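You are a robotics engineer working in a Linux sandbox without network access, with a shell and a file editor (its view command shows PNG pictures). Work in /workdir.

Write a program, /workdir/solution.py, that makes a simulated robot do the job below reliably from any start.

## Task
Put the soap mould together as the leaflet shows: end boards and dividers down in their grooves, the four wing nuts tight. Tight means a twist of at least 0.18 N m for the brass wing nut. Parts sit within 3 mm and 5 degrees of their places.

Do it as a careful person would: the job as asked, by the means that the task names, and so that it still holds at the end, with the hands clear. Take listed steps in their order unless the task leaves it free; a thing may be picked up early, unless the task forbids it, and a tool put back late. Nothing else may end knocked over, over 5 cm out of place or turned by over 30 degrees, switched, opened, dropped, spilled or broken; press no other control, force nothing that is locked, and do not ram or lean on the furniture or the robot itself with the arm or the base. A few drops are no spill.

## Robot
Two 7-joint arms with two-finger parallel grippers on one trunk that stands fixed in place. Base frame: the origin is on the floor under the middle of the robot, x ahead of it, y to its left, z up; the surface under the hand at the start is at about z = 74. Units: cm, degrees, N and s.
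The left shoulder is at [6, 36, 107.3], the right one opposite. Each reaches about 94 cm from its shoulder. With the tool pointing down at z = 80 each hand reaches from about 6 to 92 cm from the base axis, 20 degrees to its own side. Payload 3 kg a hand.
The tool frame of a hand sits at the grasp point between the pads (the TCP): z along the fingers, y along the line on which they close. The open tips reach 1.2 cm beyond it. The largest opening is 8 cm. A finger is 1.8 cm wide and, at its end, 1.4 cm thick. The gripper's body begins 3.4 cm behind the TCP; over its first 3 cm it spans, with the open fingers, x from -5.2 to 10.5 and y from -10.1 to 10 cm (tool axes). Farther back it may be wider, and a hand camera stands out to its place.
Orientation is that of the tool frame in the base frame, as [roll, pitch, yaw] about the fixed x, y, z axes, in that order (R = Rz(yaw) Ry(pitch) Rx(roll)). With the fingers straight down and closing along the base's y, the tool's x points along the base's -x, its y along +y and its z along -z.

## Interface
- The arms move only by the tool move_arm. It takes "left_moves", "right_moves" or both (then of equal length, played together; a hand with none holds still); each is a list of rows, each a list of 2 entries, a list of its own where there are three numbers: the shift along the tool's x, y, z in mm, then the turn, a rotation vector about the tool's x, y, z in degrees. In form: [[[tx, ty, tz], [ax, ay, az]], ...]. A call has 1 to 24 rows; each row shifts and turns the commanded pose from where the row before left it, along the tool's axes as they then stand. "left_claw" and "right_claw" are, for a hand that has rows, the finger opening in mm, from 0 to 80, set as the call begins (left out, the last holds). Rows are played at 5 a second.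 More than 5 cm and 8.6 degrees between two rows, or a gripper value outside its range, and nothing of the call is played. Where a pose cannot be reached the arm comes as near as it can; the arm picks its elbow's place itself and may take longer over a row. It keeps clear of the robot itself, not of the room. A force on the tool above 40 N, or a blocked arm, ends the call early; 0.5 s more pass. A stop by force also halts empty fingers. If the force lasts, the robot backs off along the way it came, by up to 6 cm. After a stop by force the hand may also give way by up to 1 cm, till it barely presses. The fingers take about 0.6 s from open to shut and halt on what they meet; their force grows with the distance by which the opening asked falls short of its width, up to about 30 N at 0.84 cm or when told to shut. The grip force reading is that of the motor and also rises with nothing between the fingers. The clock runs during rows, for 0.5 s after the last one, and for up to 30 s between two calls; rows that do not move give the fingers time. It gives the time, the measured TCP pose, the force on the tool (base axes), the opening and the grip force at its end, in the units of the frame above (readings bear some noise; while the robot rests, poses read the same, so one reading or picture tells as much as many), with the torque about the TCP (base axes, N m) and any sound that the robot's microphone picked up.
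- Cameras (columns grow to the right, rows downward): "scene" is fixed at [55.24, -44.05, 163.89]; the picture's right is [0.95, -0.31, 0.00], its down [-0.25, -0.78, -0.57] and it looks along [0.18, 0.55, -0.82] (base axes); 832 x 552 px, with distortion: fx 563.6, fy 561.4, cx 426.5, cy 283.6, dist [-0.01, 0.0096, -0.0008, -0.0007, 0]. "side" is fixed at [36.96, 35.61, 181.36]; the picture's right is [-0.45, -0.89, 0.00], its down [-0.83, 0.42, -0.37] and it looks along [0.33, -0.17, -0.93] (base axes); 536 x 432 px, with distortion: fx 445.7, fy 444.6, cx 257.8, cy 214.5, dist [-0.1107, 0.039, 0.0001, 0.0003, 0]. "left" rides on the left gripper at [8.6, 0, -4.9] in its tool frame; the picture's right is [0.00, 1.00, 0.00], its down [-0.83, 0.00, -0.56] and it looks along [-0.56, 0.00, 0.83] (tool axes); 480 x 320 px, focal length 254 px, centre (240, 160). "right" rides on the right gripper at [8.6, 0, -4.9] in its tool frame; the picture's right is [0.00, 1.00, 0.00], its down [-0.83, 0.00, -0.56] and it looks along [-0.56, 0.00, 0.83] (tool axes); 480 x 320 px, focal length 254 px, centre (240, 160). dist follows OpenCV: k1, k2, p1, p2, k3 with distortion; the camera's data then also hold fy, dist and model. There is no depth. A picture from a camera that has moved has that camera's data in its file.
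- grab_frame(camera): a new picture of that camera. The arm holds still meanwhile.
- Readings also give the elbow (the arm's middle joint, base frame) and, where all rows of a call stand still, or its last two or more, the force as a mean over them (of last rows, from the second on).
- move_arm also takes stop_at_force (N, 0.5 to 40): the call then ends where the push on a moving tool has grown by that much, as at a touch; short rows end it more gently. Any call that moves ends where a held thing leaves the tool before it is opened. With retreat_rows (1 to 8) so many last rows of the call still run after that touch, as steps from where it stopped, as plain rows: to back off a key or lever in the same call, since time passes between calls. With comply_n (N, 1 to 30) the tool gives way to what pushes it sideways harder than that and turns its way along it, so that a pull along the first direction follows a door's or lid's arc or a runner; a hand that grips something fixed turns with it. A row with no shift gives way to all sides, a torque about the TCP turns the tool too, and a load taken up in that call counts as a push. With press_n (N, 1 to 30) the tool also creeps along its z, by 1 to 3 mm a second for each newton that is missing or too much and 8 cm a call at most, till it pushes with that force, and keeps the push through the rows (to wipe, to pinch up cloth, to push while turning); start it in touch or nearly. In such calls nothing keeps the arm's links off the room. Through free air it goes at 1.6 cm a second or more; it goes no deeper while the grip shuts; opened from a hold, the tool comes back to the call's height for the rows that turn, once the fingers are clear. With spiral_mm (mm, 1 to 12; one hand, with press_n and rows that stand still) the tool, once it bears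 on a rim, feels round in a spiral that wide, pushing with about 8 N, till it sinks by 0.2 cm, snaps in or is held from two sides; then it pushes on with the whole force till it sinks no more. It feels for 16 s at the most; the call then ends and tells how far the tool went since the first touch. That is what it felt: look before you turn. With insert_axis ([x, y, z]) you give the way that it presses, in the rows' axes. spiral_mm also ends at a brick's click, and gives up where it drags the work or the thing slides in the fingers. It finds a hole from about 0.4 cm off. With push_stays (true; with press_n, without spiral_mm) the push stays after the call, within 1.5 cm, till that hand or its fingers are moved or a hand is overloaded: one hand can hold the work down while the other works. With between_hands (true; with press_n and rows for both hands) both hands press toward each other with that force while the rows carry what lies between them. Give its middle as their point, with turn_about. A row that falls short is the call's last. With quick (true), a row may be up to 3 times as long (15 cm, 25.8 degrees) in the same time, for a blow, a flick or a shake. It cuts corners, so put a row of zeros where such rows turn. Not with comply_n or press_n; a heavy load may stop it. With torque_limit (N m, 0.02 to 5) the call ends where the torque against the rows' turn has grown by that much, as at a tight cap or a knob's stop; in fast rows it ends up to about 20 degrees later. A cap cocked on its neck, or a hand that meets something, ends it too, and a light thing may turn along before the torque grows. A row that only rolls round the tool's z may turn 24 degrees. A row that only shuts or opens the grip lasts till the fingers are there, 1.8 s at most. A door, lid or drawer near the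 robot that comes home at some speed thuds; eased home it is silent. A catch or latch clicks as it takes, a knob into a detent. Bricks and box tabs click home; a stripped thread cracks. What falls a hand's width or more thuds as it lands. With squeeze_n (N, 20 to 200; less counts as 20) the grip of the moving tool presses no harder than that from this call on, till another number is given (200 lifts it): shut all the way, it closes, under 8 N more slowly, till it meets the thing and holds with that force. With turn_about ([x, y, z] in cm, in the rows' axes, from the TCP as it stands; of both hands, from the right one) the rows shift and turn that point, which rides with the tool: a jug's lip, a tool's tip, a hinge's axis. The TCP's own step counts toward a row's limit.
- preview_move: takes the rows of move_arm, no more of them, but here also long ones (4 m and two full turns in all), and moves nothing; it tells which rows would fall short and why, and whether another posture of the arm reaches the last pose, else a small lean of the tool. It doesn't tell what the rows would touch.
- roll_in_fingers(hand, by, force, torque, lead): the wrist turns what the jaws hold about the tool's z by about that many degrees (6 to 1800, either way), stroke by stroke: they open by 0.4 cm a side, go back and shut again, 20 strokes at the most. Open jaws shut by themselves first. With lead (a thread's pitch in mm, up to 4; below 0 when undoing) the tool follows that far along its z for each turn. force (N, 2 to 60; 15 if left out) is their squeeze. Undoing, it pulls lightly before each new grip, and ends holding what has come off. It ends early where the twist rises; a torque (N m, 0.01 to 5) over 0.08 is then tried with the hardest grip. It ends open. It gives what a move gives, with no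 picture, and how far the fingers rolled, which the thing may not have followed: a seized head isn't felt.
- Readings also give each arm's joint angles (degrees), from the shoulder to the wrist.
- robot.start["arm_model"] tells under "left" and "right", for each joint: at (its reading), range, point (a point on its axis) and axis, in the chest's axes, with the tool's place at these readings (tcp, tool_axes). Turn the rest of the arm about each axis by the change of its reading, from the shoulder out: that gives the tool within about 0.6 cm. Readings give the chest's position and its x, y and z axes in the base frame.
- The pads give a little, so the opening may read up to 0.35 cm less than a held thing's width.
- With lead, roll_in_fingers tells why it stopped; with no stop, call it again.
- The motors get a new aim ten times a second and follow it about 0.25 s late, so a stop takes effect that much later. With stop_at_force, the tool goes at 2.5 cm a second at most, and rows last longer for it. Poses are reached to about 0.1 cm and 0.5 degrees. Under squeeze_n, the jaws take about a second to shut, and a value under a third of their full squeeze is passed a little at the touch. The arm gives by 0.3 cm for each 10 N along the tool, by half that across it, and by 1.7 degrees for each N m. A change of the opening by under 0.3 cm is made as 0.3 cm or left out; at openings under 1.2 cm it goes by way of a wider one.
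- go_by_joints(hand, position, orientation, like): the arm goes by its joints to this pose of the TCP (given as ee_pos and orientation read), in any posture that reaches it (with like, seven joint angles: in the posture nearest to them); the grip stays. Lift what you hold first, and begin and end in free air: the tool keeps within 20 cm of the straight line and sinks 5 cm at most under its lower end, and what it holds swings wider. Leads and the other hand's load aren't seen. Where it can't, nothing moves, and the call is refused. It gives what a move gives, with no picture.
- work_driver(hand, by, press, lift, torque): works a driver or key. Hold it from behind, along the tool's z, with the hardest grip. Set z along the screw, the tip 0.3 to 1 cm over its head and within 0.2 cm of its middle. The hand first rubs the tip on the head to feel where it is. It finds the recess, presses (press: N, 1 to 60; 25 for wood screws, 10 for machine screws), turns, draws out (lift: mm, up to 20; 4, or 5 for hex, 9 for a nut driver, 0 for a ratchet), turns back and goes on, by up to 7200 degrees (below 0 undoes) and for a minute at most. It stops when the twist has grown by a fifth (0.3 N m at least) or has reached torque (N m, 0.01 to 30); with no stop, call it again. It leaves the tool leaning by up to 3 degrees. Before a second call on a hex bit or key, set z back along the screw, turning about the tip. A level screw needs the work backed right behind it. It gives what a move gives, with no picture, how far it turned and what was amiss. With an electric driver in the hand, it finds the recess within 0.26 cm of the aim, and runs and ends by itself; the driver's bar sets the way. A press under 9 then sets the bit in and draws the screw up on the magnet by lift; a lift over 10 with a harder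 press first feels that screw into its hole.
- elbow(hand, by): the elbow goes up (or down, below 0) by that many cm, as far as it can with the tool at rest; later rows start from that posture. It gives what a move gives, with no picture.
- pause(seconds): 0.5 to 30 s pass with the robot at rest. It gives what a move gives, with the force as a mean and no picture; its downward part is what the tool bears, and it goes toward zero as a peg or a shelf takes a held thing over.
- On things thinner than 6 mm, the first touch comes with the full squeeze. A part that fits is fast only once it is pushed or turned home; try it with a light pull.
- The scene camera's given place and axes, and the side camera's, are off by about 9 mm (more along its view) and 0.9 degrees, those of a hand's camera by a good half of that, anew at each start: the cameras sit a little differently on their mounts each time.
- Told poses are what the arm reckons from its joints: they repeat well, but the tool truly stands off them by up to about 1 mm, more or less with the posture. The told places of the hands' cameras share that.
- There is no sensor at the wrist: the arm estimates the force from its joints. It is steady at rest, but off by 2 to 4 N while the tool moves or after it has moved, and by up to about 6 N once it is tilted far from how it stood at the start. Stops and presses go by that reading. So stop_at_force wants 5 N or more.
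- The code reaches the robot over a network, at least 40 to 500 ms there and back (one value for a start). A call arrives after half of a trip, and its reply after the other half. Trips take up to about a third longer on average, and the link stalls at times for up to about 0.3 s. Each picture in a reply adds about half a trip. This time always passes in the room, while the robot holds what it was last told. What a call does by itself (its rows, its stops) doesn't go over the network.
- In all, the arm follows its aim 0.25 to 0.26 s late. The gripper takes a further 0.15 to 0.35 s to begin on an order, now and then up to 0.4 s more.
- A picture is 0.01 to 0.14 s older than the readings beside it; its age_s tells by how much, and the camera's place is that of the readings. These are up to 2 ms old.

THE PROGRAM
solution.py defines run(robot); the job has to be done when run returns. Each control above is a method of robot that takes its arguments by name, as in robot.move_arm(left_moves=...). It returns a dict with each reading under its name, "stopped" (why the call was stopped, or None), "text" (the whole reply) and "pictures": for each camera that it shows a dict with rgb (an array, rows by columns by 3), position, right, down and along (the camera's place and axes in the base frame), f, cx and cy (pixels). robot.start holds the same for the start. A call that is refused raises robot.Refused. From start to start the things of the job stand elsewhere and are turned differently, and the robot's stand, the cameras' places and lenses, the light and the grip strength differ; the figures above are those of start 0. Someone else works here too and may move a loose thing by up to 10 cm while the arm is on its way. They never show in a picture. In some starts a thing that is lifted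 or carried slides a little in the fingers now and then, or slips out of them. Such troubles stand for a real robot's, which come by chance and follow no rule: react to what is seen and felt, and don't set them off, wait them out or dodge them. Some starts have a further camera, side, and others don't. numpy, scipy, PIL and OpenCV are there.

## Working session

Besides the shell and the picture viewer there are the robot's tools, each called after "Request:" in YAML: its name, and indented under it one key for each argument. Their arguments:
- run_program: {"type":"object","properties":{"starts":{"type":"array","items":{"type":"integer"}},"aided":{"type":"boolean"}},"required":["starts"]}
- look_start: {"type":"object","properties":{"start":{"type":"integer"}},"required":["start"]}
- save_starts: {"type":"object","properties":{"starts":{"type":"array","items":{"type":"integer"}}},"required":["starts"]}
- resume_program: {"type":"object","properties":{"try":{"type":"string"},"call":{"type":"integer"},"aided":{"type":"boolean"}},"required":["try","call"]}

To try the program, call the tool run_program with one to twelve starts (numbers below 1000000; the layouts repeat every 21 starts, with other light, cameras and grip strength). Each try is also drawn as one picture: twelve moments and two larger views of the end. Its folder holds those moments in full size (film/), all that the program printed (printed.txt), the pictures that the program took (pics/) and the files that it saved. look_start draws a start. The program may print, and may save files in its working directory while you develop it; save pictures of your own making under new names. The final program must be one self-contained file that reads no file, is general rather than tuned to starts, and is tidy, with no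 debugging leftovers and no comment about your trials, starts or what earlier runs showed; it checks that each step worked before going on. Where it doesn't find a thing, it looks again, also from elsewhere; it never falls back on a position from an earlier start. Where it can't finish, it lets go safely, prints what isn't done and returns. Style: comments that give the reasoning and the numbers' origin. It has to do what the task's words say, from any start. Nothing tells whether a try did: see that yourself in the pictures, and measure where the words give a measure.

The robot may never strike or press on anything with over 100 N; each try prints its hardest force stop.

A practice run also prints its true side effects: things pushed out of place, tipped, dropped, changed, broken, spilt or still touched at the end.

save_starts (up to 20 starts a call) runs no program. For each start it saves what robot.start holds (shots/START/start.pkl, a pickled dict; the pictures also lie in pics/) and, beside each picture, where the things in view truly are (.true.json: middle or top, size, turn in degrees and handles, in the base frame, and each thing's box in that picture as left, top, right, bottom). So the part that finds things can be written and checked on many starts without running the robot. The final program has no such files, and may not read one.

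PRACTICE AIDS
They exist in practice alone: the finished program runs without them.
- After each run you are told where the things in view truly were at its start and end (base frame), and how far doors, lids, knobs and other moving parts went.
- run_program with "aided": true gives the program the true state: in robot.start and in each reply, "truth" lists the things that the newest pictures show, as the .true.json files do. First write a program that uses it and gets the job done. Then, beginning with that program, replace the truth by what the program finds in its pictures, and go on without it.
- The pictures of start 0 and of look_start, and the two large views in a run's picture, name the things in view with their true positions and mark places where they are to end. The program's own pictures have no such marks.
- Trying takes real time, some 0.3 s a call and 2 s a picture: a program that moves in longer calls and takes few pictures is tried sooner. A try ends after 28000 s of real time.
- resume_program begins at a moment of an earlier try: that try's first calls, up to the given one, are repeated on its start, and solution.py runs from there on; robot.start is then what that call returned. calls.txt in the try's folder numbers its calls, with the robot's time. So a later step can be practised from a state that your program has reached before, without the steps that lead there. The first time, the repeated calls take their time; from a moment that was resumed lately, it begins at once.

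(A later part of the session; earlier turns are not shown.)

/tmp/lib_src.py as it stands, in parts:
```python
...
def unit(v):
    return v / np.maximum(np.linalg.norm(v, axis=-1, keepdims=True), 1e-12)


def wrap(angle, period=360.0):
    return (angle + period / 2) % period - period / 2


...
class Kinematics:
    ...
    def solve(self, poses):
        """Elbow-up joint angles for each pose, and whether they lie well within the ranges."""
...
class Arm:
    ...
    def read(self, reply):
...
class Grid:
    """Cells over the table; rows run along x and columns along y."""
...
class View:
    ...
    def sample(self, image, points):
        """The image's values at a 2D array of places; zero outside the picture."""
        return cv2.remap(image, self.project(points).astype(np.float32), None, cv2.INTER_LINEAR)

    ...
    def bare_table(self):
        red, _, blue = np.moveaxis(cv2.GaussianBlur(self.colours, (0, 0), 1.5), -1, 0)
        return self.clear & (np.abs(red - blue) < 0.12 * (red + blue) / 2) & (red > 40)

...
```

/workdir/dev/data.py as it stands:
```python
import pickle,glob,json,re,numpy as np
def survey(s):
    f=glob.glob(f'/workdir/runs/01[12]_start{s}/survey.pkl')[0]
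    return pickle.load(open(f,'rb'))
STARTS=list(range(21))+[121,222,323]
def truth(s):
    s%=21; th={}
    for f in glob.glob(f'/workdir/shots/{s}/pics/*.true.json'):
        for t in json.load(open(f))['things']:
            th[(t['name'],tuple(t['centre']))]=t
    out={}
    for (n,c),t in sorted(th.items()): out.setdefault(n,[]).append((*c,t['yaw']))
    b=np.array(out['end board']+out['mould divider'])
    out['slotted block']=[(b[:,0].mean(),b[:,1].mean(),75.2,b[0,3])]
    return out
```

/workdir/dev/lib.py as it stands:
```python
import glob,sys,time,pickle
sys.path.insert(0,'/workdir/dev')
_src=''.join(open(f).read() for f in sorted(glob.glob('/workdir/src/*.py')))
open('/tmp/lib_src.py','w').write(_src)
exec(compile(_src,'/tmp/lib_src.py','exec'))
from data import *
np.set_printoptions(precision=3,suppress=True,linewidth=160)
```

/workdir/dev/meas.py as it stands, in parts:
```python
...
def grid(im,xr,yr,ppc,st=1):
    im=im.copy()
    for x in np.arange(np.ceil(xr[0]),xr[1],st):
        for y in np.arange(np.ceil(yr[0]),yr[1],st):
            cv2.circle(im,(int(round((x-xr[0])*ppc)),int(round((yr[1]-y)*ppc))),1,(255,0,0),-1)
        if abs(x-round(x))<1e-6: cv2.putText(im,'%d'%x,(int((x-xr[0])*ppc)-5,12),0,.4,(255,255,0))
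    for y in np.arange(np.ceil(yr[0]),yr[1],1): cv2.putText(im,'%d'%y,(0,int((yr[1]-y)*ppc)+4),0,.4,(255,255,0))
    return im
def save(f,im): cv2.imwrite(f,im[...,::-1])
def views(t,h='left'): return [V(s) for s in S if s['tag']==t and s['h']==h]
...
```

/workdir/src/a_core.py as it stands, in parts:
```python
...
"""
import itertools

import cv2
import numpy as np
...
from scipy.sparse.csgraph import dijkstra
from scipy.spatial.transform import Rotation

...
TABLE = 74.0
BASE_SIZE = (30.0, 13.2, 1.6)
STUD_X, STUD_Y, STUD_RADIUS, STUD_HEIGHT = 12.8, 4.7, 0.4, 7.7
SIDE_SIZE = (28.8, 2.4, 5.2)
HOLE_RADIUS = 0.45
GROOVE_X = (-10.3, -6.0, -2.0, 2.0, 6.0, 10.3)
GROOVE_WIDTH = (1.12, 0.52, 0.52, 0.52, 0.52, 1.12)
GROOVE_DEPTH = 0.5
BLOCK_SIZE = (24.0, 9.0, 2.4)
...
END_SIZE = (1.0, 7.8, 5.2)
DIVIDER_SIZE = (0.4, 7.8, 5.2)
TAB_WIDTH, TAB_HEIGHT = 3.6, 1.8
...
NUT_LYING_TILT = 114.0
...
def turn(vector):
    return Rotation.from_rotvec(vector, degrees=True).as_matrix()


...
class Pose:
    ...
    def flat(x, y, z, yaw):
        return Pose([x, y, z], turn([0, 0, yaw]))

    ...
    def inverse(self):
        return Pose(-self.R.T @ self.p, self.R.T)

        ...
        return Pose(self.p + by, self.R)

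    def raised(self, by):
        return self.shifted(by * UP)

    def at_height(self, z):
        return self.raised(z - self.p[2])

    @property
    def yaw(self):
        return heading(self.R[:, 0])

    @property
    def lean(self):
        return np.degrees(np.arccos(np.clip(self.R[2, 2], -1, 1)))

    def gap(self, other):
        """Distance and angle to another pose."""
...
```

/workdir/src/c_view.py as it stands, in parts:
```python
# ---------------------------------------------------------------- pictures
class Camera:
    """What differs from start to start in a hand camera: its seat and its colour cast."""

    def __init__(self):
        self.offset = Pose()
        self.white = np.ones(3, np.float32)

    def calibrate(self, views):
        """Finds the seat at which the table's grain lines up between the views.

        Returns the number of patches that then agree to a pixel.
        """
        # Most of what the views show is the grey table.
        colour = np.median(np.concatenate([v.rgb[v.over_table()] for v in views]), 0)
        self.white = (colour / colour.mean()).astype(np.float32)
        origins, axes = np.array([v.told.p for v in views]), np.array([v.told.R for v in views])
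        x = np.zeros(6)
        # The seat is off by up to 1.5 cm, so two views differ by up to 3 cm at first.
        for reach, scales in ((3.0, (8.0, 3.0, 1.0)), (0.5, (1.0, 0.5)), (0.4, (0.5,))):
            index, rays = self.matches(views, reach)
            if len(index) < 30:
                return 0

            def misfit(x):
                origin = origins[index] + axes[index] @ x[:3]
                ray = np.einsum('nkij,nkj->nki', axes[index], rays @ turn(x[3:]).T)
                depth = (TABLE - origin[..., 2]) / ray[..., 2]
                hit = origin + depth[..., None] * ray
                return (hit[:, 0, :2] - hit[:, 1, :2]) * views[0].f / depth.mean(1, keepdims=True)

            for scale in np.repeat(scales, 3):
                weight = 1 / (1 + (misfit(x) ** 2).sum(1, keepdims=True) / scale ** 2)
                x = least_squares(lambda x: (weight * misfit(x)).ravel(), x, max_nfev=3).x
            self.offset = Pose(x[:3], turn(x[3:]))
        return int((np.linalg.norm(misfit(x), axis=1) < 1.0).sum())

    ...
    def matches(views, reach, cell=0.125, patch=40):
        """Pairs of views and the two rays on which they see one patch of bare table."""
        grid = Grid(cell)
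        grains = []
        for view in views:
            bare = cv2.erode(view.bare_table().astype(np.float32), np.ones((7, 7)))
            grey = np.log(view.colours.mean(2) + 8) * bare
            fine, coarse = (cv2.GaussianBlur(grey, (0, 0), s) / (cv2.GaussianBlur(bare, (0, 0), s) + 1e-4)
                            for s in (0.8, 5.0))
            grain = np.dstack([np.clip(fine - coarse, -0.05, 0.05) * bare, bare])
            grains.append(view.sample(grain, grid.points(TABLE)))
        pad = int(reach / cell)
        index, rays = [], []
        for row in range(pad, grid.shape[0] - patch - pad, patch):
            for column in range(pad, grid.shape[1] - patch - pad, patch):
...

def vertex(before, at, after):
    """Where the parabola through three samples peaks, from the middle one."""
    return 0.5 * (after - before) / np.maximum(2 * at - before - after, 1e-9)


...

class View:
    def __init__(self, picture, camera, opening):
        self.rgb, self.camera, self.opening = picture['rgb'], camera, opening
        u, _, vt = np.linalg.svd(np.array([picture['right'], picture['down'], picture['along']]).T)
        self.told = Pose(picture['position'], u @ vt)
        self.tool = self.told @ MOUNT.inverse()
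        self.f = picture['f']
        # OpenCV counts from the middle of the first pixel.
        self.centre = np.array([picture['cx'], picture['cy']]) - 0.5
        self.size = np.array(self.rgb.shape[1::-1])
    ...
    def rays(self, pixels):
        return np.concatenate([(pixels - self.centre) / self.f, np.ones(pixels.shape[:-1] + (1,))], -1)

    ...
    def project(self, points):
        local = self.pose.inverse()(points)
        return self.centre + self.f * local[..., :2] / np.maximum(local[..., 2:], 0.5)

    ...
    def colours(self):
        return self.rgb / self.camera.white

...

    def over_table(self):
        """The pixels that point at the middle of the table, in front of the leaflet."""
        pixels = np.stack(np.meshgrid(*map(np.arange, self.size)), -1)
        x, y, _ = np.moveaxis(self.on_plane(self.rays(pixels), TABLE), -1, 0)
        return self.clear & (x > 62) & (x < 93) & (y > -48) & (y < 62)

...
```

View /tmp/s.png

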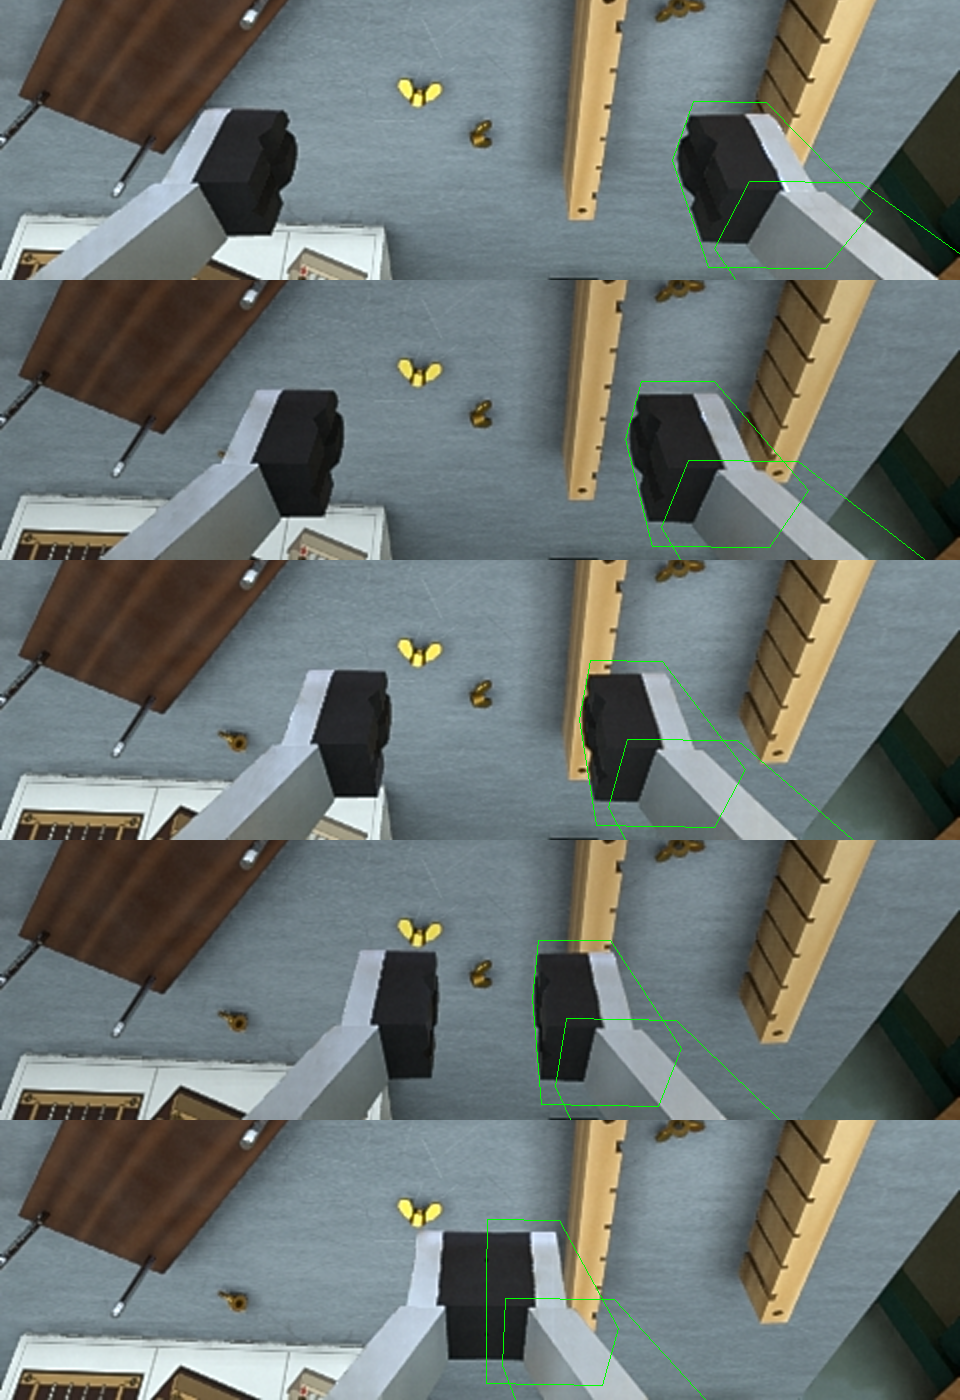

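```bash
cd /workdir && python3 - <<'EOF'
s=open('src/c_view.py').read()
a=s.index('    @property\n    def clear(self)')
s=s[:a]+'''    @cached_property
    def clear(self):
        """The pixels that the fingers leave free."""
        mask = np.ones(self.rgb.shape[:2], np.uint8)
        for corners in finger_solids(self.opening):
            outline = cv2.convexHull(np.round(self.project(self.tool(corners))).astype(np.int32))
            cv2.fillConvexPoly(mask, outline, 0)
        # Until the camera's seat is known, the fingers may stand 30 pixels off.
        return cv2.erode(mask, np.ones((5, 5) if self.camera.seated else (61, 61))) > 0
'''
s=s.replace("        self.offset = Pose()\n","        self.offset, self.seated = Pose(), False\n")
s=s.replace("        return int((np.linalg.norm(misfit(x), axis=1) < 1.0).sum())","        self.seated = True\n        for view in views:\n            del view.clear\n        return int((np.linalg.norm(misfit(x), axis=1) < 1.0).sum())")
s=s.replace('''class View:
''','''def finger_solids(opening):
    """Corner points, in the tool frame, of each finger's pad and of its link."""
    pad = [(0.0, 1.25), (1.4, 1.25), (0.0, -0.75), (1.55, -0.75)]
    link = [(0.8, -0.6), (1.6, -0.6), (1.9, -3.5), (3.6, -3.5)]
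    return [np.array([[x, side * (opening / 2 + y), z] for x in (-0.95, 0.95) for y, z in outline])
            for side in (1, -1) for outline in (pad, link)]


class View:
''')
open('src/c_view.py','w').write(s)
s=open('src/a_core.py').read()
s=s.replace("import itertools\n","import itertools\nfrom functools import cached_property\n").replace("from scipy.spatial.transform","from scipy.spatial import ConvexHull\nfrom scipy.spatial.transform")
open('src/a_core.py','w').write(s)
EOF
cat > src/d_shapes.py <<'EOF'


# ---------------------------------------------------------------- models of the parts
# A look is [red, green, blue, brass] with the table at 1, for a top face and for a flank.
TABLE_LOOK = np.array([1.0, 1.0, 1.0, 0.0])
BEECH = ([1.75, 1.35, 0.9, 0], [1.0, 0.75, 0.47, 0])
WALNUT = ([0.65, 0.43, 0.36, 0], [0.36, 0.24, 0.2, 0])
WHITE = ([1.8, 1.8, 1.75, 0], [0.9, 0.88, 0.85, 0])
HOLE = ([0.3, 0.2, 0.12, 0],) * 2
STEEL = ([np.nan] * 4,) * 2
BRASS = ([0, 0, 0, 1.0],) * 2


def rectangle(x0, x1, y0, y1):
    return np.array([[x0, y0], [x1, y0], [x1, y1], [x0, y1]])


def circle(x, y, radius, corners=12):
    angle = np.arange(corners) * 2 * np.pi / corners
    return np.c_[x + radius * np.cos(angle), y + radius * np.sin(angle)]


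def prism(outline, low, high, axis=2, upper=None):
    """The two rings of corners of an outline that is drawn out along an axis."""
    upper = outline if upper is None else upper
    return np.array([np.insert(np.array(ring, float), axis, level, 1) for ring, level in ((outline, low), (upper, high))])


def box(size):
    return prism(rectangle(-size[0] / 2, size[0] / 2, -size[1] / 2, size[1] / 2), 0, size[2])


class Shape:
    """Convex solids with their looks, and points along the edges that a picture may show."""

    def __init__(self, name, solids, outlines, spacing=0.3):
        self.name = name
        self.corners = [rings.reshape(-1, 3) for rings, _ in solids]
        self.planes = [np.unique(ConvexHull(c).equations.round(6), axis=0) for c in self.corners]
        self.looks = [np.array(look, float) for _, look in solids]
        every = np.concatenate(self.corners)
        self.low, self.high = every.min(0), every.max(0)
        points, tangents = [], []
        for lower, upper in outlines:
            starts = np.concatenate([lower, upper, lower])
            ends = np.concatenate([np.roll(lower, 1, 0), np.roll(upper, 1, 0), upper])
            for a, b in zip(starts, ends):
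                length = np.linalg.norm(b - a)
                # Long edges get fewer points a cm, so that the short ones count too.
                count = int(np.ceil(np.sqrt(length * 0.5) / spacing)) if length > 0.1 else 0
                points += [a + (b - a) * (k + 1) / (count + 1) for k in range(count)]
                tangents += [(b - a) / length] * count
        self.points, self.tangents = np.array(points), np.array(tangents)


def base_shape():
    studs = [(prism(circle(x, y, STUD_RADIUS, 8), 0, STUD_HEIGHT), STEEL)
             for x in (-STUD_X, STUD_X) for y in (-STUD_Y, STUD_Y)]
    return Shape('base', [(box(BASE_SIZE), WALNUT)] + studs, [box(BASE_SIZE)], 0.15)


def side_shape():
    """Grooves on its +y face."""
    length, width, height = SIDE_SIZE
    face, back = width / 2, width / 2 - GROOVE_DEPTH
    walls = [x + s * w / 2 for x, w in zip(GROOVE_X, GROOVE_WIDTH) for s in (-1, 1)]
    lands = np.reshape([-length / 2] + walls + [length / 2], (-1, 2))
    outline = [(length / 2, -face), (-length / 2, -face)]
    for x0, x1 in lands:
        outline += [(x0, back), (x0, face), (x1, face), (x1, back)]
    del outline[2], outline[-1]
    solids = [rectangle(-length / 2, length / 2, -face, back)] + [rectangle(*x, back - 0.01, face) for x in lands]
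    holes = [prism(circle(x, 0, HOLE_RADIUS), height - 0.01, height + 0.002) for x in (-STUD_X, STUD_X)]
    return Shape('side', [(prism(s, 0, height), BEECH) for s in solids] + [(hole, HOLE) for hole in holes],
                 [prism(outline, 0, height)] + holes)


def divider_shape():
    thickness, width, height = DIVIDER_SIZE
    half, tab, top = width / 2, TAB_WIDTH / 2, height + TAB_HEIGHT
    outline = [(-half, 0), (half, 0), (half, height), (tab, height), (tab, top), (-tab, top), (-tab, height), (-half, height)]
    slabs = [prism(o, -thickness / 2, thickness / 2, 0)
             for o in (rectangle(-half, half, 0, height), rectangle(-tab, tab, height - 0.01, top), outline)]
    return Shape('divider', [(slab, WHITE) for slab in slabs[:2]], slabs[2:], 0.15)


def nut_shape():
    wing = np.array([(0.7, 0.25), (1.4, 0.65), (1.9, 1.4), (1.75, 1.9), (1.4, 2.05), (1.0, 1.9), (0.62, 1.0)])
    solids = [prism(circle(0, 0, 0.8, 16), 0, 1.0, upper=circle(0, 0, 0.63, 16))]
    solids += [prism(wing * [side, 1], -0.17, 0.17, 1) for side in (1, -1)]
    return Shape('wing nut', [(solid, BRASS) for solid in solids], solids, 0.2)


BASE, SIDE, DIVIDER, NUT = base_shape(), side_shape(), divider_shape(), nut_shape()
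END = Shape('end board', [(box(END_SIZE), BEECH)], [box(END_SIZE)], 0.15)
BLOCK = Shape('slotted block', [(box(BLOCK_SIZE), WALNUT)], [box(BLOCK_SIZE)], 0.15)
BOARDS = (END, DIVIDER, DIVIDER, DIVIDER, DIVIDER, END)


def lying_nut(x, y, yaw):
    """A nut on its side, resting on its collar and both wings; x, y is under its middle."""
    R = turn([0, 0, yaw]) @ turn([NUT_LYING_TILT, 0, 0])
    return Pose(np.array([x, y, TABLE + 0.6]) - R @ [0, 0, 1.05], R)


class Thing:
    """A part and where it is: in the base frame, or in the tool frame of the hand that holds it."""

    def __init__(self, shape, pose):
        self.shape, self.pose = shape, pose
        self.holder, self.done = None, False

    def seen_from(self, view):
        return view.tool @ self.pose if self.holder else self.pose

    @property
    def middle(self):
        return self.pose((self.shape.low + self.shape.high) / 2)


def cast(origin, rays, placed):
    """How far each ray gets among the (shape, pose) pairs, and the look of what it meets."""
    depth = np.where(rays[:, 2] < -1e-3, (TABLE - origin[2]) / np.minimum(rays[:, 2], -1e-3), 1e3)
    look = np.tile(TABLE_LOOK, (len(rays), 1))
    for shape, pose in placed:
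        start, local = pose.inverse()(origin), rays @ pose.R + 1e-9
        slabs = (np.array([shape.low, shape.high])[:, None] - start) / local
        near = np.flatnonzero(slabs.min(0).max(1) < slabs.max(0).min(1))
        for planes, looks in zip(shape.planes, shape.looks) if len(near) else ():
            slope = local[near] @ planes[:, :3].T
            at = -(planes[:, :3] @ start + planes[:, 3]) / slope
            entries = np.where(slope < 0, at, -np.inf)
            entry = entries.max(1)
            hit = (entry > 0) & (entry < np.where(slope > 0, at, np.inf).min(1)) & (entry < depth[near])
            flank = planes[entries[hit].argmax(1), :3] @ pose.R[2] < 0.7
            depth[near[hit]], look[near[hit]] = entry[hit], looks[flank.astype(int)]
    return depth, look
EOF
cat >> dev/lib.py <<'EOF'
from PIL import Image
cals=pickle.load(open('/workdir/dev/cals.pkl','rb'))
def cam(s,h):
    c=Camera(); p,R,w=cals[s,h]; c.offset=Pose(p,R); c.white=w; c.seated=True; return c
def sviews(s):
    d=survey(s); out=[]
    for h in('left','right'):
        c=cam(s,h); out+=[View(p,c,o) for p,o in d[h]]
    return out
def true_things(s):
    T=truth(s); o=[]
    x,y,z,a=T['mould base'][0]; o.append(Thing(BASE,Pose.flat(x,y,TABLE,a)))
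    for x,y,z,a in T['mould side']: o.append(Thing(SIDE,Pose.flat(x,y,TABLE,a)))
    x,y,z,a=T['slotted block'][0]; o.append(Thing(BLOCK,Pose.flat(x,y,TABLE,a)))
    for x,y,z,a in T['end board']: o.append(Thing(END,Pose.flat(x,y,TABLE+.8,a)))
    for x,y,z,a in T['mould divider']: o.append(Thing(DIVIDER,Pose.flat(x,y,TABLE+.8,a)))
    for x,y,z,a in T['brass wing nut']: o.append(Thing(NUT,lying_nut(x,y,a)))
    return o
EOF
cat > dev/t_col.py <<'EOF'
from lib import *
import collections
acc=collections.defaultdict(list)
names={tuple(np.array(l[k],float)):n+str(k) for n,l in dict(beech=BEECH,walnut=WALNUT,white=WHITE,hole=HOLE,brass=BRASS).items() for k in(1,0)}; names[tuple(TABLE_LOOK)]='table'
for s in (0,1,2,5,8,14,18,323,10,7):
    th=true_things(s); per=collections.defaultdict(list); lv=[]
    for v in sviews(s):
        px=np.stack(np.meshgrid(*map(np.arange,v.size)),-1)[::2,::2]; sh=px.shape[:2]
        d,look=cast(v.pose.p,v.rays(px.reshape(-1,2))@v.pose.R.T,[(t.shape,t.pose) for t in th])
        look=look.reshape(*sh,4); col=v.colours[::2,::2]; ot=v.over_table()[::2,::2]
        tb=(look==TABLE_LOOK).all(-1)&ot
        level=np.median(col[tb]); lv.append(level)
        for k,n in names.items():
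            m=cv2.erode(((look==k).all(-1)&v.clear[::2,::2]&(ot|(n!='table'))).astype(np.uint8),np.ones((3,3)))>0
            per[n].append(col[m]/level)
    print(s,'level',np.round([min(lv),max(lv)]),end=' ')
    for n in per:
        a=np.concatenate(per[n]); acc[n].append(a[np.random.permutation(len(a))[:3000]])
        if n in('beech0','brass0','walnut0'): print(n,np.median(a,0).round(2),end=' ')
    print()
for n in acc:
    a=np.concatenate(acc[n]); R,G,B=a.T
    q=lambda x:np.percentile(x,[3,25,50,75,97]).round(2)
    print(n,np.median(a,0).round(2),'L',q(a.mean(1)),'(G-B)/R',q((G-B)/(R+.1)),'(R-G)/R',q((R-G)/(R+.1)))
EOF
python3 dev/t_col.py
```

```text
0 level [ 98. 133.] beech0 [1.71 1.28 0.86] walnut0 [0.66 0.46 0.38] brass0 [0.88 0.58 0.19] 
1 level [103. 136.] beech0 [1.62 1.22 0.83] walnut0 [0.69 0.5  0.42] brass0 [1.01 0.67 0.2 ] 
2 level [118. 148.] beech0 [1.63 1.26 0.87] walnut0 [0.66 0.47 0.38] brass0 [1.02 0.69 0.22] 
5 level [104. 122.] beech0 [1.69 1.29 0.85] walnut0 [0.65 0.43 0.31] brass0 [0.87 0.59 0.17] 
8 level [129. 180.] beech0 [1.61 1.25 0.85] walnut0 [0.59 0.38 0.28] brass0 [0.9  0.61 0.2 ] 
14 level [114. 151.] beech0 [1.6  1.25 0.85] walnut0 [0.67 0.45 0.34] brass0 [0.92 0.63 0.18] 
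18 level [116. 152.] beech0 [1.64 1.23 0.83] walnut0 [0.67 0.47 0.38] brass0 [0.91 0.61 0.17] 
323 level [107. 143.] beech0 [1.68 1.27 0.86] walnut0 [0.57 0.36 0.27] brass0 [0.87 0.58 0.19] 
10 level [123. 146.] beech0 [1.67 1.28 0.87] walnut0 [0.63 0.42 0.32] brass0 [0.86 0.59 0.18] 
7 level [111. 131.] beech0 [1.66 1.27 0.88] walnut0 [0.67 0.46 0.37] brass0 [1.45 1.09 0.37] 
beech1 [0.83 0.59 0.36] L [0.31 0.5  0.59 0.67 0.86] (G-B)/R [0.2  0.23 0.25 0.26 0.28] (R-G)/R [0.22 0.24 0.26 0.27 0.29]
beech0 [1.65 1.26 0.86] L [1.11 1.19 1.25 1.33 1.46] (G-B)/R [0.2  0.22 0.23 0.24 0.27] (R-G)/R [0.18 0.21 0.23 0.24 0.26]
walnut1 [0.28 0.18 0.13] L [0.1  0.15 0.2  0.23 0.32] (G-B)/R [0.03 0.09 0.12 0.14 0.18] (R-G)/R [0.1  0.22 0.25 0.28 0.33]
walnut0 [0.65 0.44 0.34] L [0.23 0.4  0.48 0.54 0.63] (G-B)/R [0.06 0.1  0.12 0.15 0.18] (R-G)/R [0.2  0.24 0.28 0.31 0.35]
white1 [0.81 0.75 0.71] L [0.46 0.62 0.76 0.91 1.24] (G-B)/R [-0.01  0.02  0.04  0.06  0.09] (R-G)/R [0.04 0.05 0.06 0.08 0.11]
white0 [1.95 1.84 1.77] L [1.42 1.72 1.85 1.92 2.09] (G-B)/R [-0.01  0.01  0.03  0.04  0.05] (R-G)/R [-0.16  0.05  0.05  0.06  0.07]
hole0 [0.26 0.15 0.05] L [0.08 0.12 0.15 0.2  0.32] (G-B)/R [0.19 0.24 0.27 0.32 0.37] (R-G)/R [0.24 0.28 0.31 0.35 0.43]
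brass0 [0.94 0.63 0.19] L [0.18 0.44 0.58 0.99 1.5 ] (G-B)/R [0.3  0.41 0.44 0.47 0.53] (R-G)/R [0.12 0.23 0.27 0.3  0.36]
table [1.   1.   1.01] L [0.69 0.95 1.   1.04 1.1 ] (G-B)/R [-0.06 -0.02 -0.01 -0.    0.01] (R-G)/R [-0.02 -0.01 -0.    0.    0.02]
```

```bash
cd /workdir && cat > dev/t_ortho.py <<'EOF'
from lib import *
import warnings; warnings.simplefilter('ignore')
g=Grid(0.3); ims=[]
for s in (5,18,11,20,6,17,16,8):
    st=[]
    for v in sviews(s):
        a=v.sample(np.dstack([v.colours,v.clear]).astype(np.float32),g.points(TABLE))
        lev=np.median(v.colours[v.over_table()&v.bare_table()])
        c=a[...,:3]/lev*120; c[a[...,3]<.99]=np.nan; st.append(c)
    im=np.nan_to_num(np.nanmedian(st,0)).clip(0,255).astype(np.uint8)[::-1,::-1]
    im=np.ascontiguousarray(im); cv2.putText(im,str(s),(3,15),0,.5,(255,255,255)); ims.append(im)
Image.fromarray(np.vstack([np.hstack(ims[i:i+2]) for i in range(0,8,2)])).resize((1500,1320)).save('/tmp/s.png')
EOF
python3 dev/t_ortho.py
```

```text
(no output)
```

View /tmp/s.png

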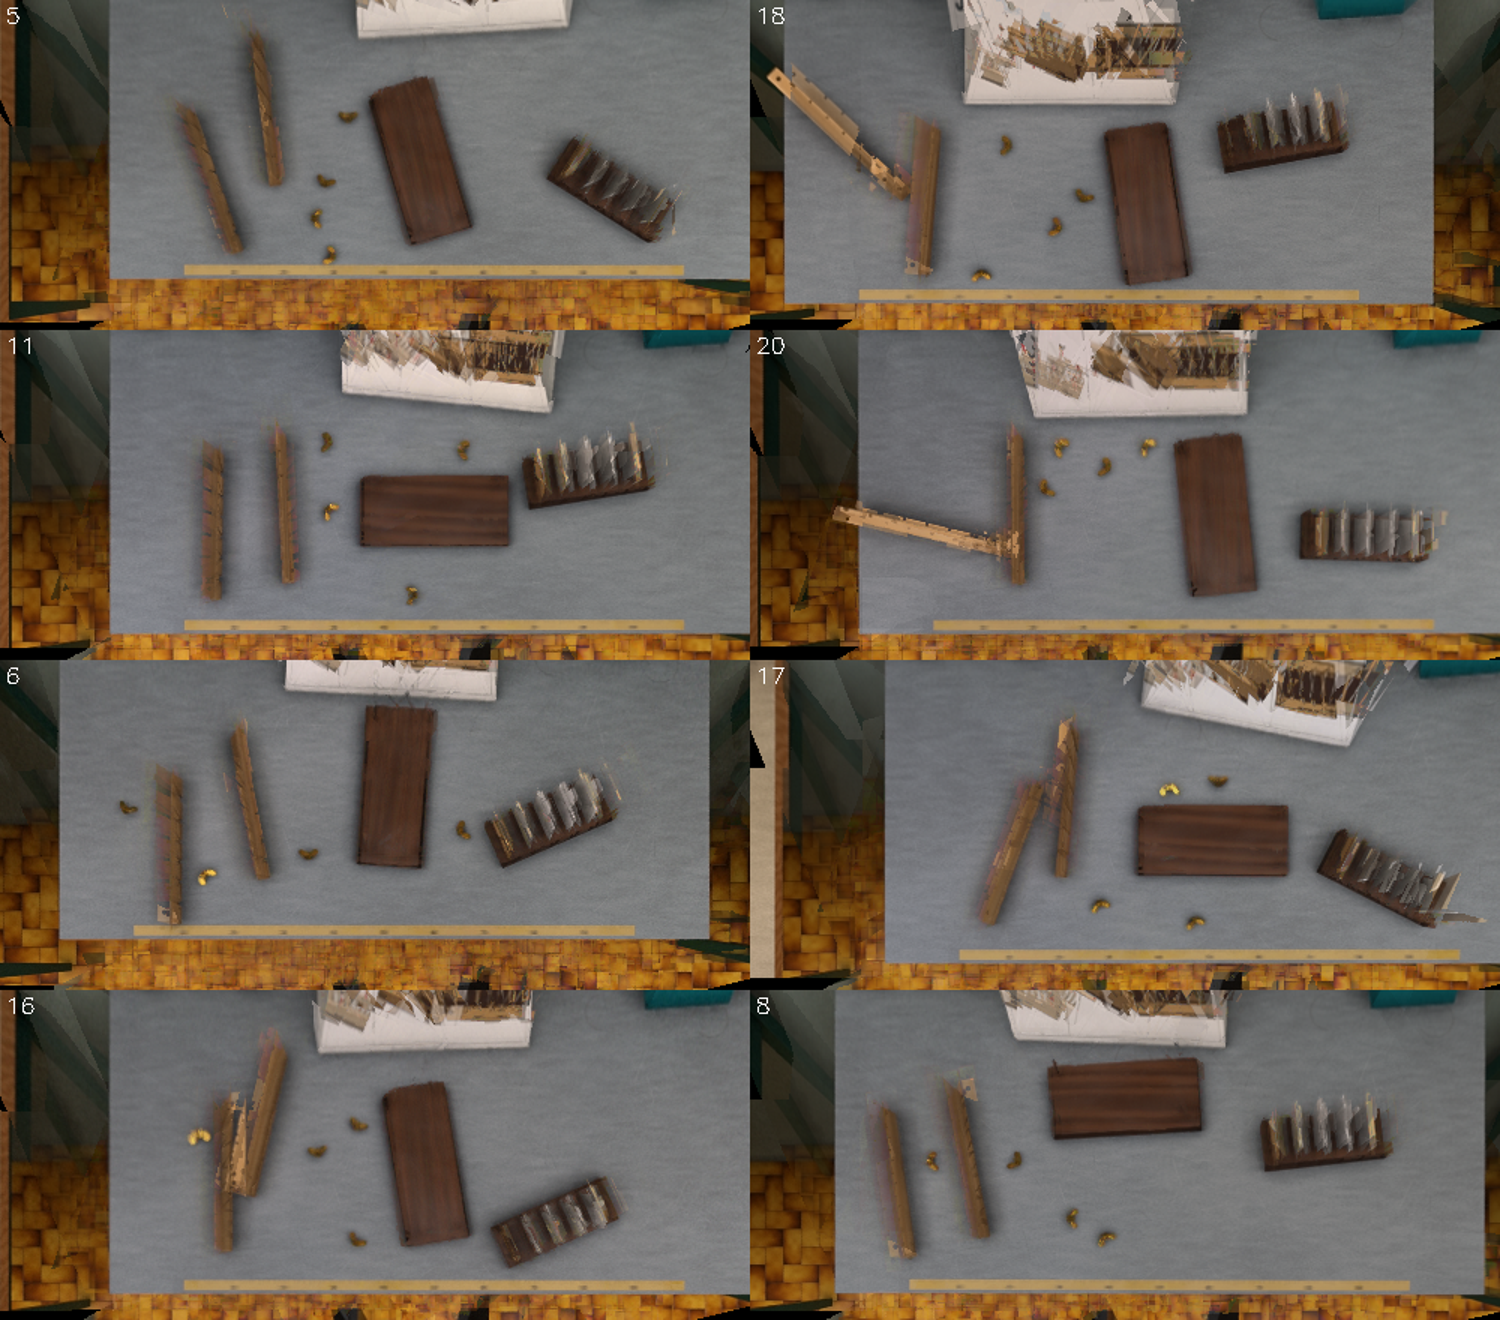

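```bash
cd /workdir && python3 - <<'EOF'
s=open('src/d_shapes.py').read()
a=s.index('# A look is'); b=s.index('def rectangle')
s=s[:a]+'''# A look is [red, green, blue, is brass], of a top face and of a flank: medians over
# white-balanced pictures, with the table at 1. Steel mirrors too much to have one.
TABLE_LOOK = np.array([1.0, 1.0, 1.0, 0.0])
BEECH = ([1.65, 1.26, 0.86, 0], [0.83, 0.59, 0.36, 0])
WALNUT = ([0.65, 0.44, 0.34, 0], [0.28, 0.18, 0.13, 0])
WHITE = ([1.95, 1.84, 1.77, 0], [0.81, 0.75, 0.71, 0])
HOLE = ([0.26, 0.15, 0.05, 0],) * 2
BRASS = ([0.94, 0.63, 0.19, 1],) * 2
STEEL = ([np.nan] * 4,) * 2


'''+s[b:]
open('src/d_shapes.py','w').write(s)
s=open('src/c_view.py').read()
a=s.index('    @property\n    def colours'); b=s.index('    def over_table')
s=s[:a]+'''    @cached_property
    def colours(self):
        """White-balanced, with the bare table at 1 whatever the exposure."""
        colours = self.rgb / self.camera.white
        table = colours[is_grey(colours) & self.over_table()]
        # The exposure puts the table at 100 to 180; 130 stands in where little of it shows.
        return colours / np.float32(np.median(table) if len(table) > 3000 else 130)

    @cached_property
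    def materials(self):
        """For each pixel, how surely it shows each of MATERIALS; and last, whether it is clear."""
        colours = cv2.GaussianBlur(self.colours, (0, 0), 0.7)
        red, green, blue = np.moveaxis(colours, -1, 0)
        # The limits lie between the ranges measured on the parts: yellow is 0 on the table,
        # 0.06 to 0.18 on walnut, 0.2 to 0.28 on beech and over 0.3 on brass.
        light, yellow, warm = colours.mean(2), (green - blue) / (red + 0.1), (red - green) / (red + 0.1)
        beech_top = ramp(light, 0.85, 1.05) * ramp(yellow, 0.1, 0.16) * ramp(yellow, 0.38, 0.32)
        brass = ramp(yellow, 0.27, 0.36)
        filled = np.maximum(ramp(warm, 0.05, 0.12), ramp(light, 1.25, 1.45))
        return np.dstack([beech_top, brass, filled, np.ones_like(red)]) * self.clear[..., None]

'''+s[b:]
s=s.replace('''def vertex(before''','''def is_grey(colours):
    red, _, blue = np.moveaxis(cv2.GaussianBlur(colours, (0, 0), 1.5), -1, 0)
    return (np.abs(red - blue) < 0.06 * (red + blue)) & (red > 0.3 * np.median(red))


def ramp(values, zero, one):
    return np.clip((values - zero) / (one - zero), 0, 1)


def vertex(before''')
s=s.replace("view.bare_table().astype(np.float32)","np.float32(is_grey(view.colours) & view.clear)").replace("np.log(view.colours.mean(2) + 8)","np.log(view.colours.mean(2) + 0.06)")
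s=s.replace("class Camera:","MATERIALS = ('beech top', 'brass', 'filled')\n\n\nclass Camera:")
open('src/c_view.py','w').write(s)
EOF
cat > src/e_find.py <<'EOF'


# ---------------------------------------------------------------- finding the parts
def evidence(views, material, z, grid):
    """From -1 to 1 for each cell: do the views show that material there, at height z?"""
    points, channel = grid.points(z), MATERIALS.index(material)
    samples = sum(view.sample(view.materials, points) for view in views)
    return ((2 * samples[..., channel] - samples[..., -1]) / (samples[..., -1] + 0.1)).astype(np.float32)


def candidates(shape, place, seen, grid, band, yaws, count, apart):
    """The best places for a shape's outline on a map, as (score, pose); the score is 1 at most.

    The material should fill the outline and be missing from a band around it.
    """
    radius = int((np.linalg.norm(shape.high - shape.low) / 2 + band) / grid.cell) + 2
    best, best_yaw = np.full(grid.shape, -np.inf), np.zeros(grid.shape)
    for yaw in yaws:
        fine = np.zeros((4 * (2 * radius + 1),) * 2, np.uint8)
        for corners in shape.corners:
            cells = 4 * (place(0, 0, yaw)(corners)[:, 1::-1] / grid.cell + radius + 0.5) - 0.5
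            cv2.fillConvexPoly(fine, cv2.convexHull(np.round(cells).astype(np.int32)), 1)
        away = cv2.distanceTransform(1 - fine, cv2.DIST_L2, 3) * grid.cell / 4
        around = np.float32((away > 0.25 * band) & (away < band))
        kernel = cv2.resize(np.float32(0.6 * fine / fine.sum() - 0.4 * around / around.sum()),
                            (2 * radius + 1,) * 2, interpolation=cv2.INTER_AREA) * 16
        score = cv2.filter2D(seen, -1, kernel, borderType=cv2.BORDER_CONSTANT)
        best_yaw[score > best] = yaw
        best = np.maximum(best, score)
    found = []
    for _ in range(count):
        index = np.unravel_index(best.argmax(), grid.shape)
        pose = place(*grid.xy[index], best_yaw[index])
        found.append((best[index], pose))
        local = pose.inverse()(grid.points(pose.p[2]))
        best[np.linalg.norm(local - np.clip(local, shape.low, shape.high), axis=-1) < apart] = -np.inf
    return found


def edge_offsets(view, thing, scene, reach):
    """Where the picture shows the model's edges, within `reach` cm of where they are expected.

    Returns the edge points that should show, their offsets in pixels (nan if none
    was found) and how each offset grows as its point shifts in the base frame.
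    """
    camera, pose = view.pose, thing.seen_from(view)
    points = pose(thing.shape.points)
    pixels, depth = view.project(points), camera.inverse()(points)[:, 2]
    along = view.project(points + 0.01 * thing.shape.tangents @ pose.R.T) - pixels
    column, row = np.clip(np.round(pixels).astype(int), 0, view.size - 1).T
    index = np.flatnonzero((depth > 3) & (pixels > 3).all(1) & (pixels < view.size - 4).all(1)
                           & view.clear[row, column] & (np.linalg.norm(along, axis=1) * depth > 0.002 * view.f))
    pixels, depth, along = pixels[index], depth[index], unit(along[index])
    across = along[:, ::-1] * [-1, 1]

    # An edge counts if nothing hides it and the models promise a clean step in colour across it.
    beside = view.rays(pixels + np.array([-1.5, -0.2, 0.2, 1.5])[:, None, None] * across) @ camera.R.T
    met, looks = cast(camera.p, beside.reshape(-1, 3), [(t.shape, t.seen_from(view)) for t in scene])
    met, looks = met.reshape(4, -1)[1:3] - depth, looks.reshape(4, -1, 4)
    step, wide = looks[2] - looks[1], looks[3] - looks[0]
    size, cue = np.linalg.norm(step[:, :3], axis=1), unit(step[:, :3])
    # Brass is dull or dazzling by turns; its cue is the yellow beyond that of the background.
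    brass = np.abs(step[:, 3]) > 0.5
    red, green, blue, _ = np.where(step[:, 3:] > 0, looks[1], looks[2]).T
    cue[brass] = (step[:, 3:] * np.c_[(blue - green) / red, np.ones_like(red), -np.ones_like(red)])[brass]
    size[brass] = 0.25
    useful = ((met.max(0) > -0.15) & (met.min(0) > -0.6) & (met.min(0) < 0.6) & (brass | (size > 0.6))
              & (np.linalg.norm(step - wide, axis=1) < 0.5 * size))
    index, pixels, depth, along, across, size, cue = (
        a[useful] for a in (index, pixels, depth, along, across, size, cue))
    if not len(index):
        return index, np.zeros(0), np.zeros((0, 3))

    span = np.clip(reach * view.f / depth, 2.5, 30)
    shifts = np.arange(-int(2 * span.max()) - 6, int(2 * span.max()) + 7) / 2
    line = pixels[:, None] + shifts[:, None] * across[:, None]
    profile = sum(cv2.remap(view.colours, np.float32(line + k * along[:, None]), None, cv2.INTER_CUBIC,
                            borderMode=cv2.BORDER_REPLICATE) for k in (-1, 0, 1)) / 3
    slope = 2 * ndimage.gaussian_filter1d(np.einsum('nkc,nc->nk', profile, cue), 1.8, axis=1, order=1)
    # Blur spreads a step over 3 to 5 pixels; a slope of a third of that still counts.
    is_peak = (slope == ndimage.maximum_filter1d(slope, 3, axis=1)) & (slope > 0.08 * size[:, None])
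    merit = is_peak * slope * np.clip(1 - (shifts / span[:, None]) ** 2, 0, 1)
    rows, peak = np.arange(len(index)), np.clip(merit.argmax(1), 1, len(shifts) - 2)
    offsets = shifts[peak] + vertex(*(slope[rows, peak + k] for k in (-1, 0, 1))) / 2
    offsets[merit.max(1) <= 0] = np.nan
    sight = view.rays(pixels)[:, :2]
    growth = np.c_[across, -(across * sight).sum(1)] * (view.f / depth)[:, None]
    return index, offsets, growth @ camera.R.T


# How far a thing may be off in x, y, z and about these axes, in the frame that its pose is given in.
STANDING = (1.0, 1.0, 0.05, 0.0, 0.0, 6.0)


def fit(thing, views, scene, freedom=STANDING, reaches=(1.0, 0.5, 0.25, 0.15)):
    """Moves the thing till its edges meet those in the views.

    Returns the share of the expected edge points that are then met.
    """
    scene = [t for t in scene if t is not thing] + [thing]
    scale = np.r_[freedom[:3], np.radians(freedom[3:])]
    moved, share = np.zeros(6), 0.0
    for reach in reaches:
        # A held thing pivots between the pads.
        pivot = np.zeros(3) if thing.holder else thing.middle
        rows, offsets = [], []
        for view in views:
            index, offset, growth = edge_offsets(view, thing, scene, reach)
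            growth = growth @ view.tool.R if thing.holder else growth
            rows.append(np.c_[growth, np.cross(thing.pose(thing.shape.points[index]) - pivot, growth)] * scale)
            offsets.append(offset)
        J, offsets = np.concatenate(rows), np.concatenate(offsets)
        found = np.isfinite(offsets)
        if found.sum() < 8:
            return 0.0
        J, offsets, step = J[found], offsets[found], np.zeros(6)
        for tolerance in np.geomspace(max(1.0, np.median(np.abs(offsets)) * 2), 0.7, 6):
            weight = 1 / (1 + ((offsets - J @ step) / tolerance) ** 2)
            step = np.linalg.solve(J.T @ (weight[:, None] * J) + np.eye(6), J.T @ (weight * offsets) - moved)
        moved += step
        R = turn(np.degrees((step * scale)[3:]))
        thing.pose = Pose(pivot + (step * scale)[:3] - R @ pivot, R) @ thing.pose
        # An edge is met within a pixel and a half, or within a mm where that is more.
        slack = np.maximum(1.5, 0.1 * np.linalg.norm(np.concatenate(rows)[found, :2] / scale[:2].clip(1e-6), axis=1))
        share = (np.abs(offsets - J @ step) < slack).sum() / max(len(found), 20)
    return share
EOF
cat > dev/t_fit.py <<'EOF'
from lib import *
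import collections
rng=np.random.default_rng(0); E=collections.defaultdict(list)
for s in STARTS[::2]:
    vs=sviews(s); th=true_things(s); T=[t.pose for t in th]
    for t,p in zip(th,T):
        m=t.middle
        t.pose=Pose(m+np.r_[rng.normal(0,.2,2),0])@Pose(R=turn([0,0,rng.normal(0,1 if t.shape!=NUT else 6)]))@Pose(-m)@p
        t0=time.time(); q=fit(t,vs,th,(1,1,.3,0,0,10)); 
        d=t.pose.inverse()(t.middle)*0+(t.middle-m)
        E[t.shape.name].append([*d,wrap(t.pose.yaw-p.yaw),q,time.time()-t0])
for n,e in E.items():
    e=np.array(e); print(n,len(e),'mean',e.mean(0),'sd',e.std(0),'max',np.abs(e[:,:4]).max(0),'minq',e[:,4].min())
EOF
python3 dev/t_fit.py
```

```text
base 12 mean [ 0.047 -0.015  0.145  0.002  0.963  0.339] sd [0.066 0.065 0.038 0.28  0.027 0.045] max [0.152 0.186 0.234 0.635] minq 0.9031476997578692
side 24 mean [ 0.001  0.014 -0.024  0.075  0.899  0.214] sd [0.065 0.078 0.03  0.338 0.034 0.041] max [0.14  0.174 0.09  0.677] minq 0.7989886219974716
slotted block 12 mean [ 0.028 -0.032 -0.017  0.139  0.961  0.119] sd [0.061 0.043 0.04  0.296 0.032 0.019] max [0.182 0.095 0.101 0.69 ] minq 0.9037433155080213
end board 24 mean [-0.03  -0.023 -0.044  0.127  0.973  0.077] sd [0.065 0.066 0.032 0.249 0.015 0.009] max [0.133 0.125 0.094 0.527] minq 0.9408602150537635
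divider 48 mean [-0.028 -0.029 -0.033  0.124  0.918  0.095] sd [0.101 0.059 0.029 0.243 0.013 0.011] max [0.215 0.169 0.079 0.602] minq 0.8805555555555555
wing nut 48 mean [0.014 0.019 0.003 0.232 0.939 0.143] sd [0.066 0.074 0.045 0.524 0.032 0.021] max [0.171 0.182 0.102 1.32 ] minq 0.8715486194477791
```

```bash
cd /workdir && cat > dev/t_dim.py <<'EOF'
from lib import *
import collections
E=collections.defaultdict(list)
for s in STARTS[::2]:
    vs=sviews(s); th=true_things(s)
    for t in th[:10]:
        fit(t,vs,th,(1,1,0,0,0,10))
        rows=[];off=[]
        for v in vs:
            i,o,g=edge_offsets(v,t,th,0.3); P=t.shape.points[i]; gl=g@t.pose.R
            H=t.shape.high
            top=P[:,2]>H[2]-.01 if t.shape!=BASE else P[:,2]>1.59
            bot=P[:,2]<.01
            ex=np.sign(P[:,0])*(np.abs(P[:,0])>H[0]-.01); ey=np.sign(P[:,1])*(np.abs(P[:,1])>H[1]-.01)
            rows.append(np.c_[gl[:,:2],gl[:,2]*top,gl[:,2]*bot,gl[:,0]*ex,gl[:,1]*ey,gl[:,1]*P[:,0]-gl[:,0]*P[:,1]]); off.append(o)
        J=np.concatenate(rows);o=np.concatenate(off);k=np.isfinite(o);J=J[k];o=o[k];x=np.zeros(7)
        for _ in range(6):
            w=1/(1+((o-J@x)/.7)**2); x=np.linalg.solve(J.T@(w[:,None]*J)+np.eye(7),J.T@(w*o))
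        E[t.shape.name].append(x[2:6])
for n,e in E.items(): print(n,'top,bottom,half-x,half-y',np.mean(e,0),np.std(e,0))
EOF
python3 dev/t_dim.py
```

```text
base top,bottom,half-x,half-y [ 0.109  0.277 -0.043 -0.032] [0.068 0.02  0.038 0.036]
side top,bottom,half-x,half-y [-0.029  0.023 -0.014  0.006] [0.027 0.048 0.015 0.009]
slotted block top,bottom,half-x,half-y [-0.024  0.056 -0.017 -0.028] [0.031 0.046 0.019 0.02 ]
end board top,bottom,half-x,half-y [-0.044  0.     0.004 -0.004] [0.032 0.    0.013 0.011]
divider top,bottom,half-x,half-y [-0.037  0.     0.023 -0.002] [0.025 0.    0.021 0.028]
```

```bash
cd /workdir && cat > dev/t_leaf.py <<'EOF'
from lib import *
sift=cv2.SIFT_create()
for s in (18,20,11,17,0,19):
    vs=sviews(s); F=[sift.detectAndCompute(cv2.cvtColor(v.rgb,cv2.COLOR_RGB2GRAY),v.clear.astype(np.uint8)) for v in vs]; P=[]
    for i,j in itertools.combinations(range(len(vs)),2):
        for a,b in cv2.BFMatcher().knnMatch(F[i][1],F[j][1],k=2):
            if a.distance>.7*b.distance: continue
            r=[unit(vs[k].pose.R@vs[k].rays(np.array(F[k][0][m].pt))) for k,m in((i,a.queryIdx),(j,a.trainIdx))]
            A=np.c_[r[0],-r[1]]; t,*_=np.linalg.lstsq(A,vs[j].pose.p-vs[i].pose.p,rcond=None)
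            p,q=vs[i].pose.p+t[0]*r[0],vs[j].pose.p+t[1]*r[1]
            if np.linalg.norm(p-q)<.2 and r[0]@r[1]<.97 and p[0]>92 and 74.6<p[2]<105 and -20<p[1]<40 and p[0]<115: P.append(p)
    P=np.array(P)
    if len(P)<6: continue
    A=np.c_[P[:,1],P[:,2]-74,np.ones(len(P))]; x=least_squares(lambda x:A@x-P[:,0],[0,.5,98],loss='cauchy',f_scale=.3).x
    print(s,len(P),x,np.median(np.abs(A@x-P[:,0])),P[:,2].max())
EOF
python3 dev/t_leaf.py
```

```text
18 115 [ 0.001  0.557 90.42 ] 0.0796329598493486 85.7747419487687
20 89 [-0.012  0.585 93.786] 0.11402455480170204 85.37529045042317
11 53 [ 0.093  0.559 96.572] 0.26066692705387595 82.60013821333162
17 87 [ 0.19   0.571 99.672] 0.09714103661829654 82.5878140056499
0 49 [ 0.036  0.601 99.165] 0.1617906035890968 82.28725782285503
19 96 [-0.224  0.582 99.318] 0.09313169377155361 85.80069537330192
```

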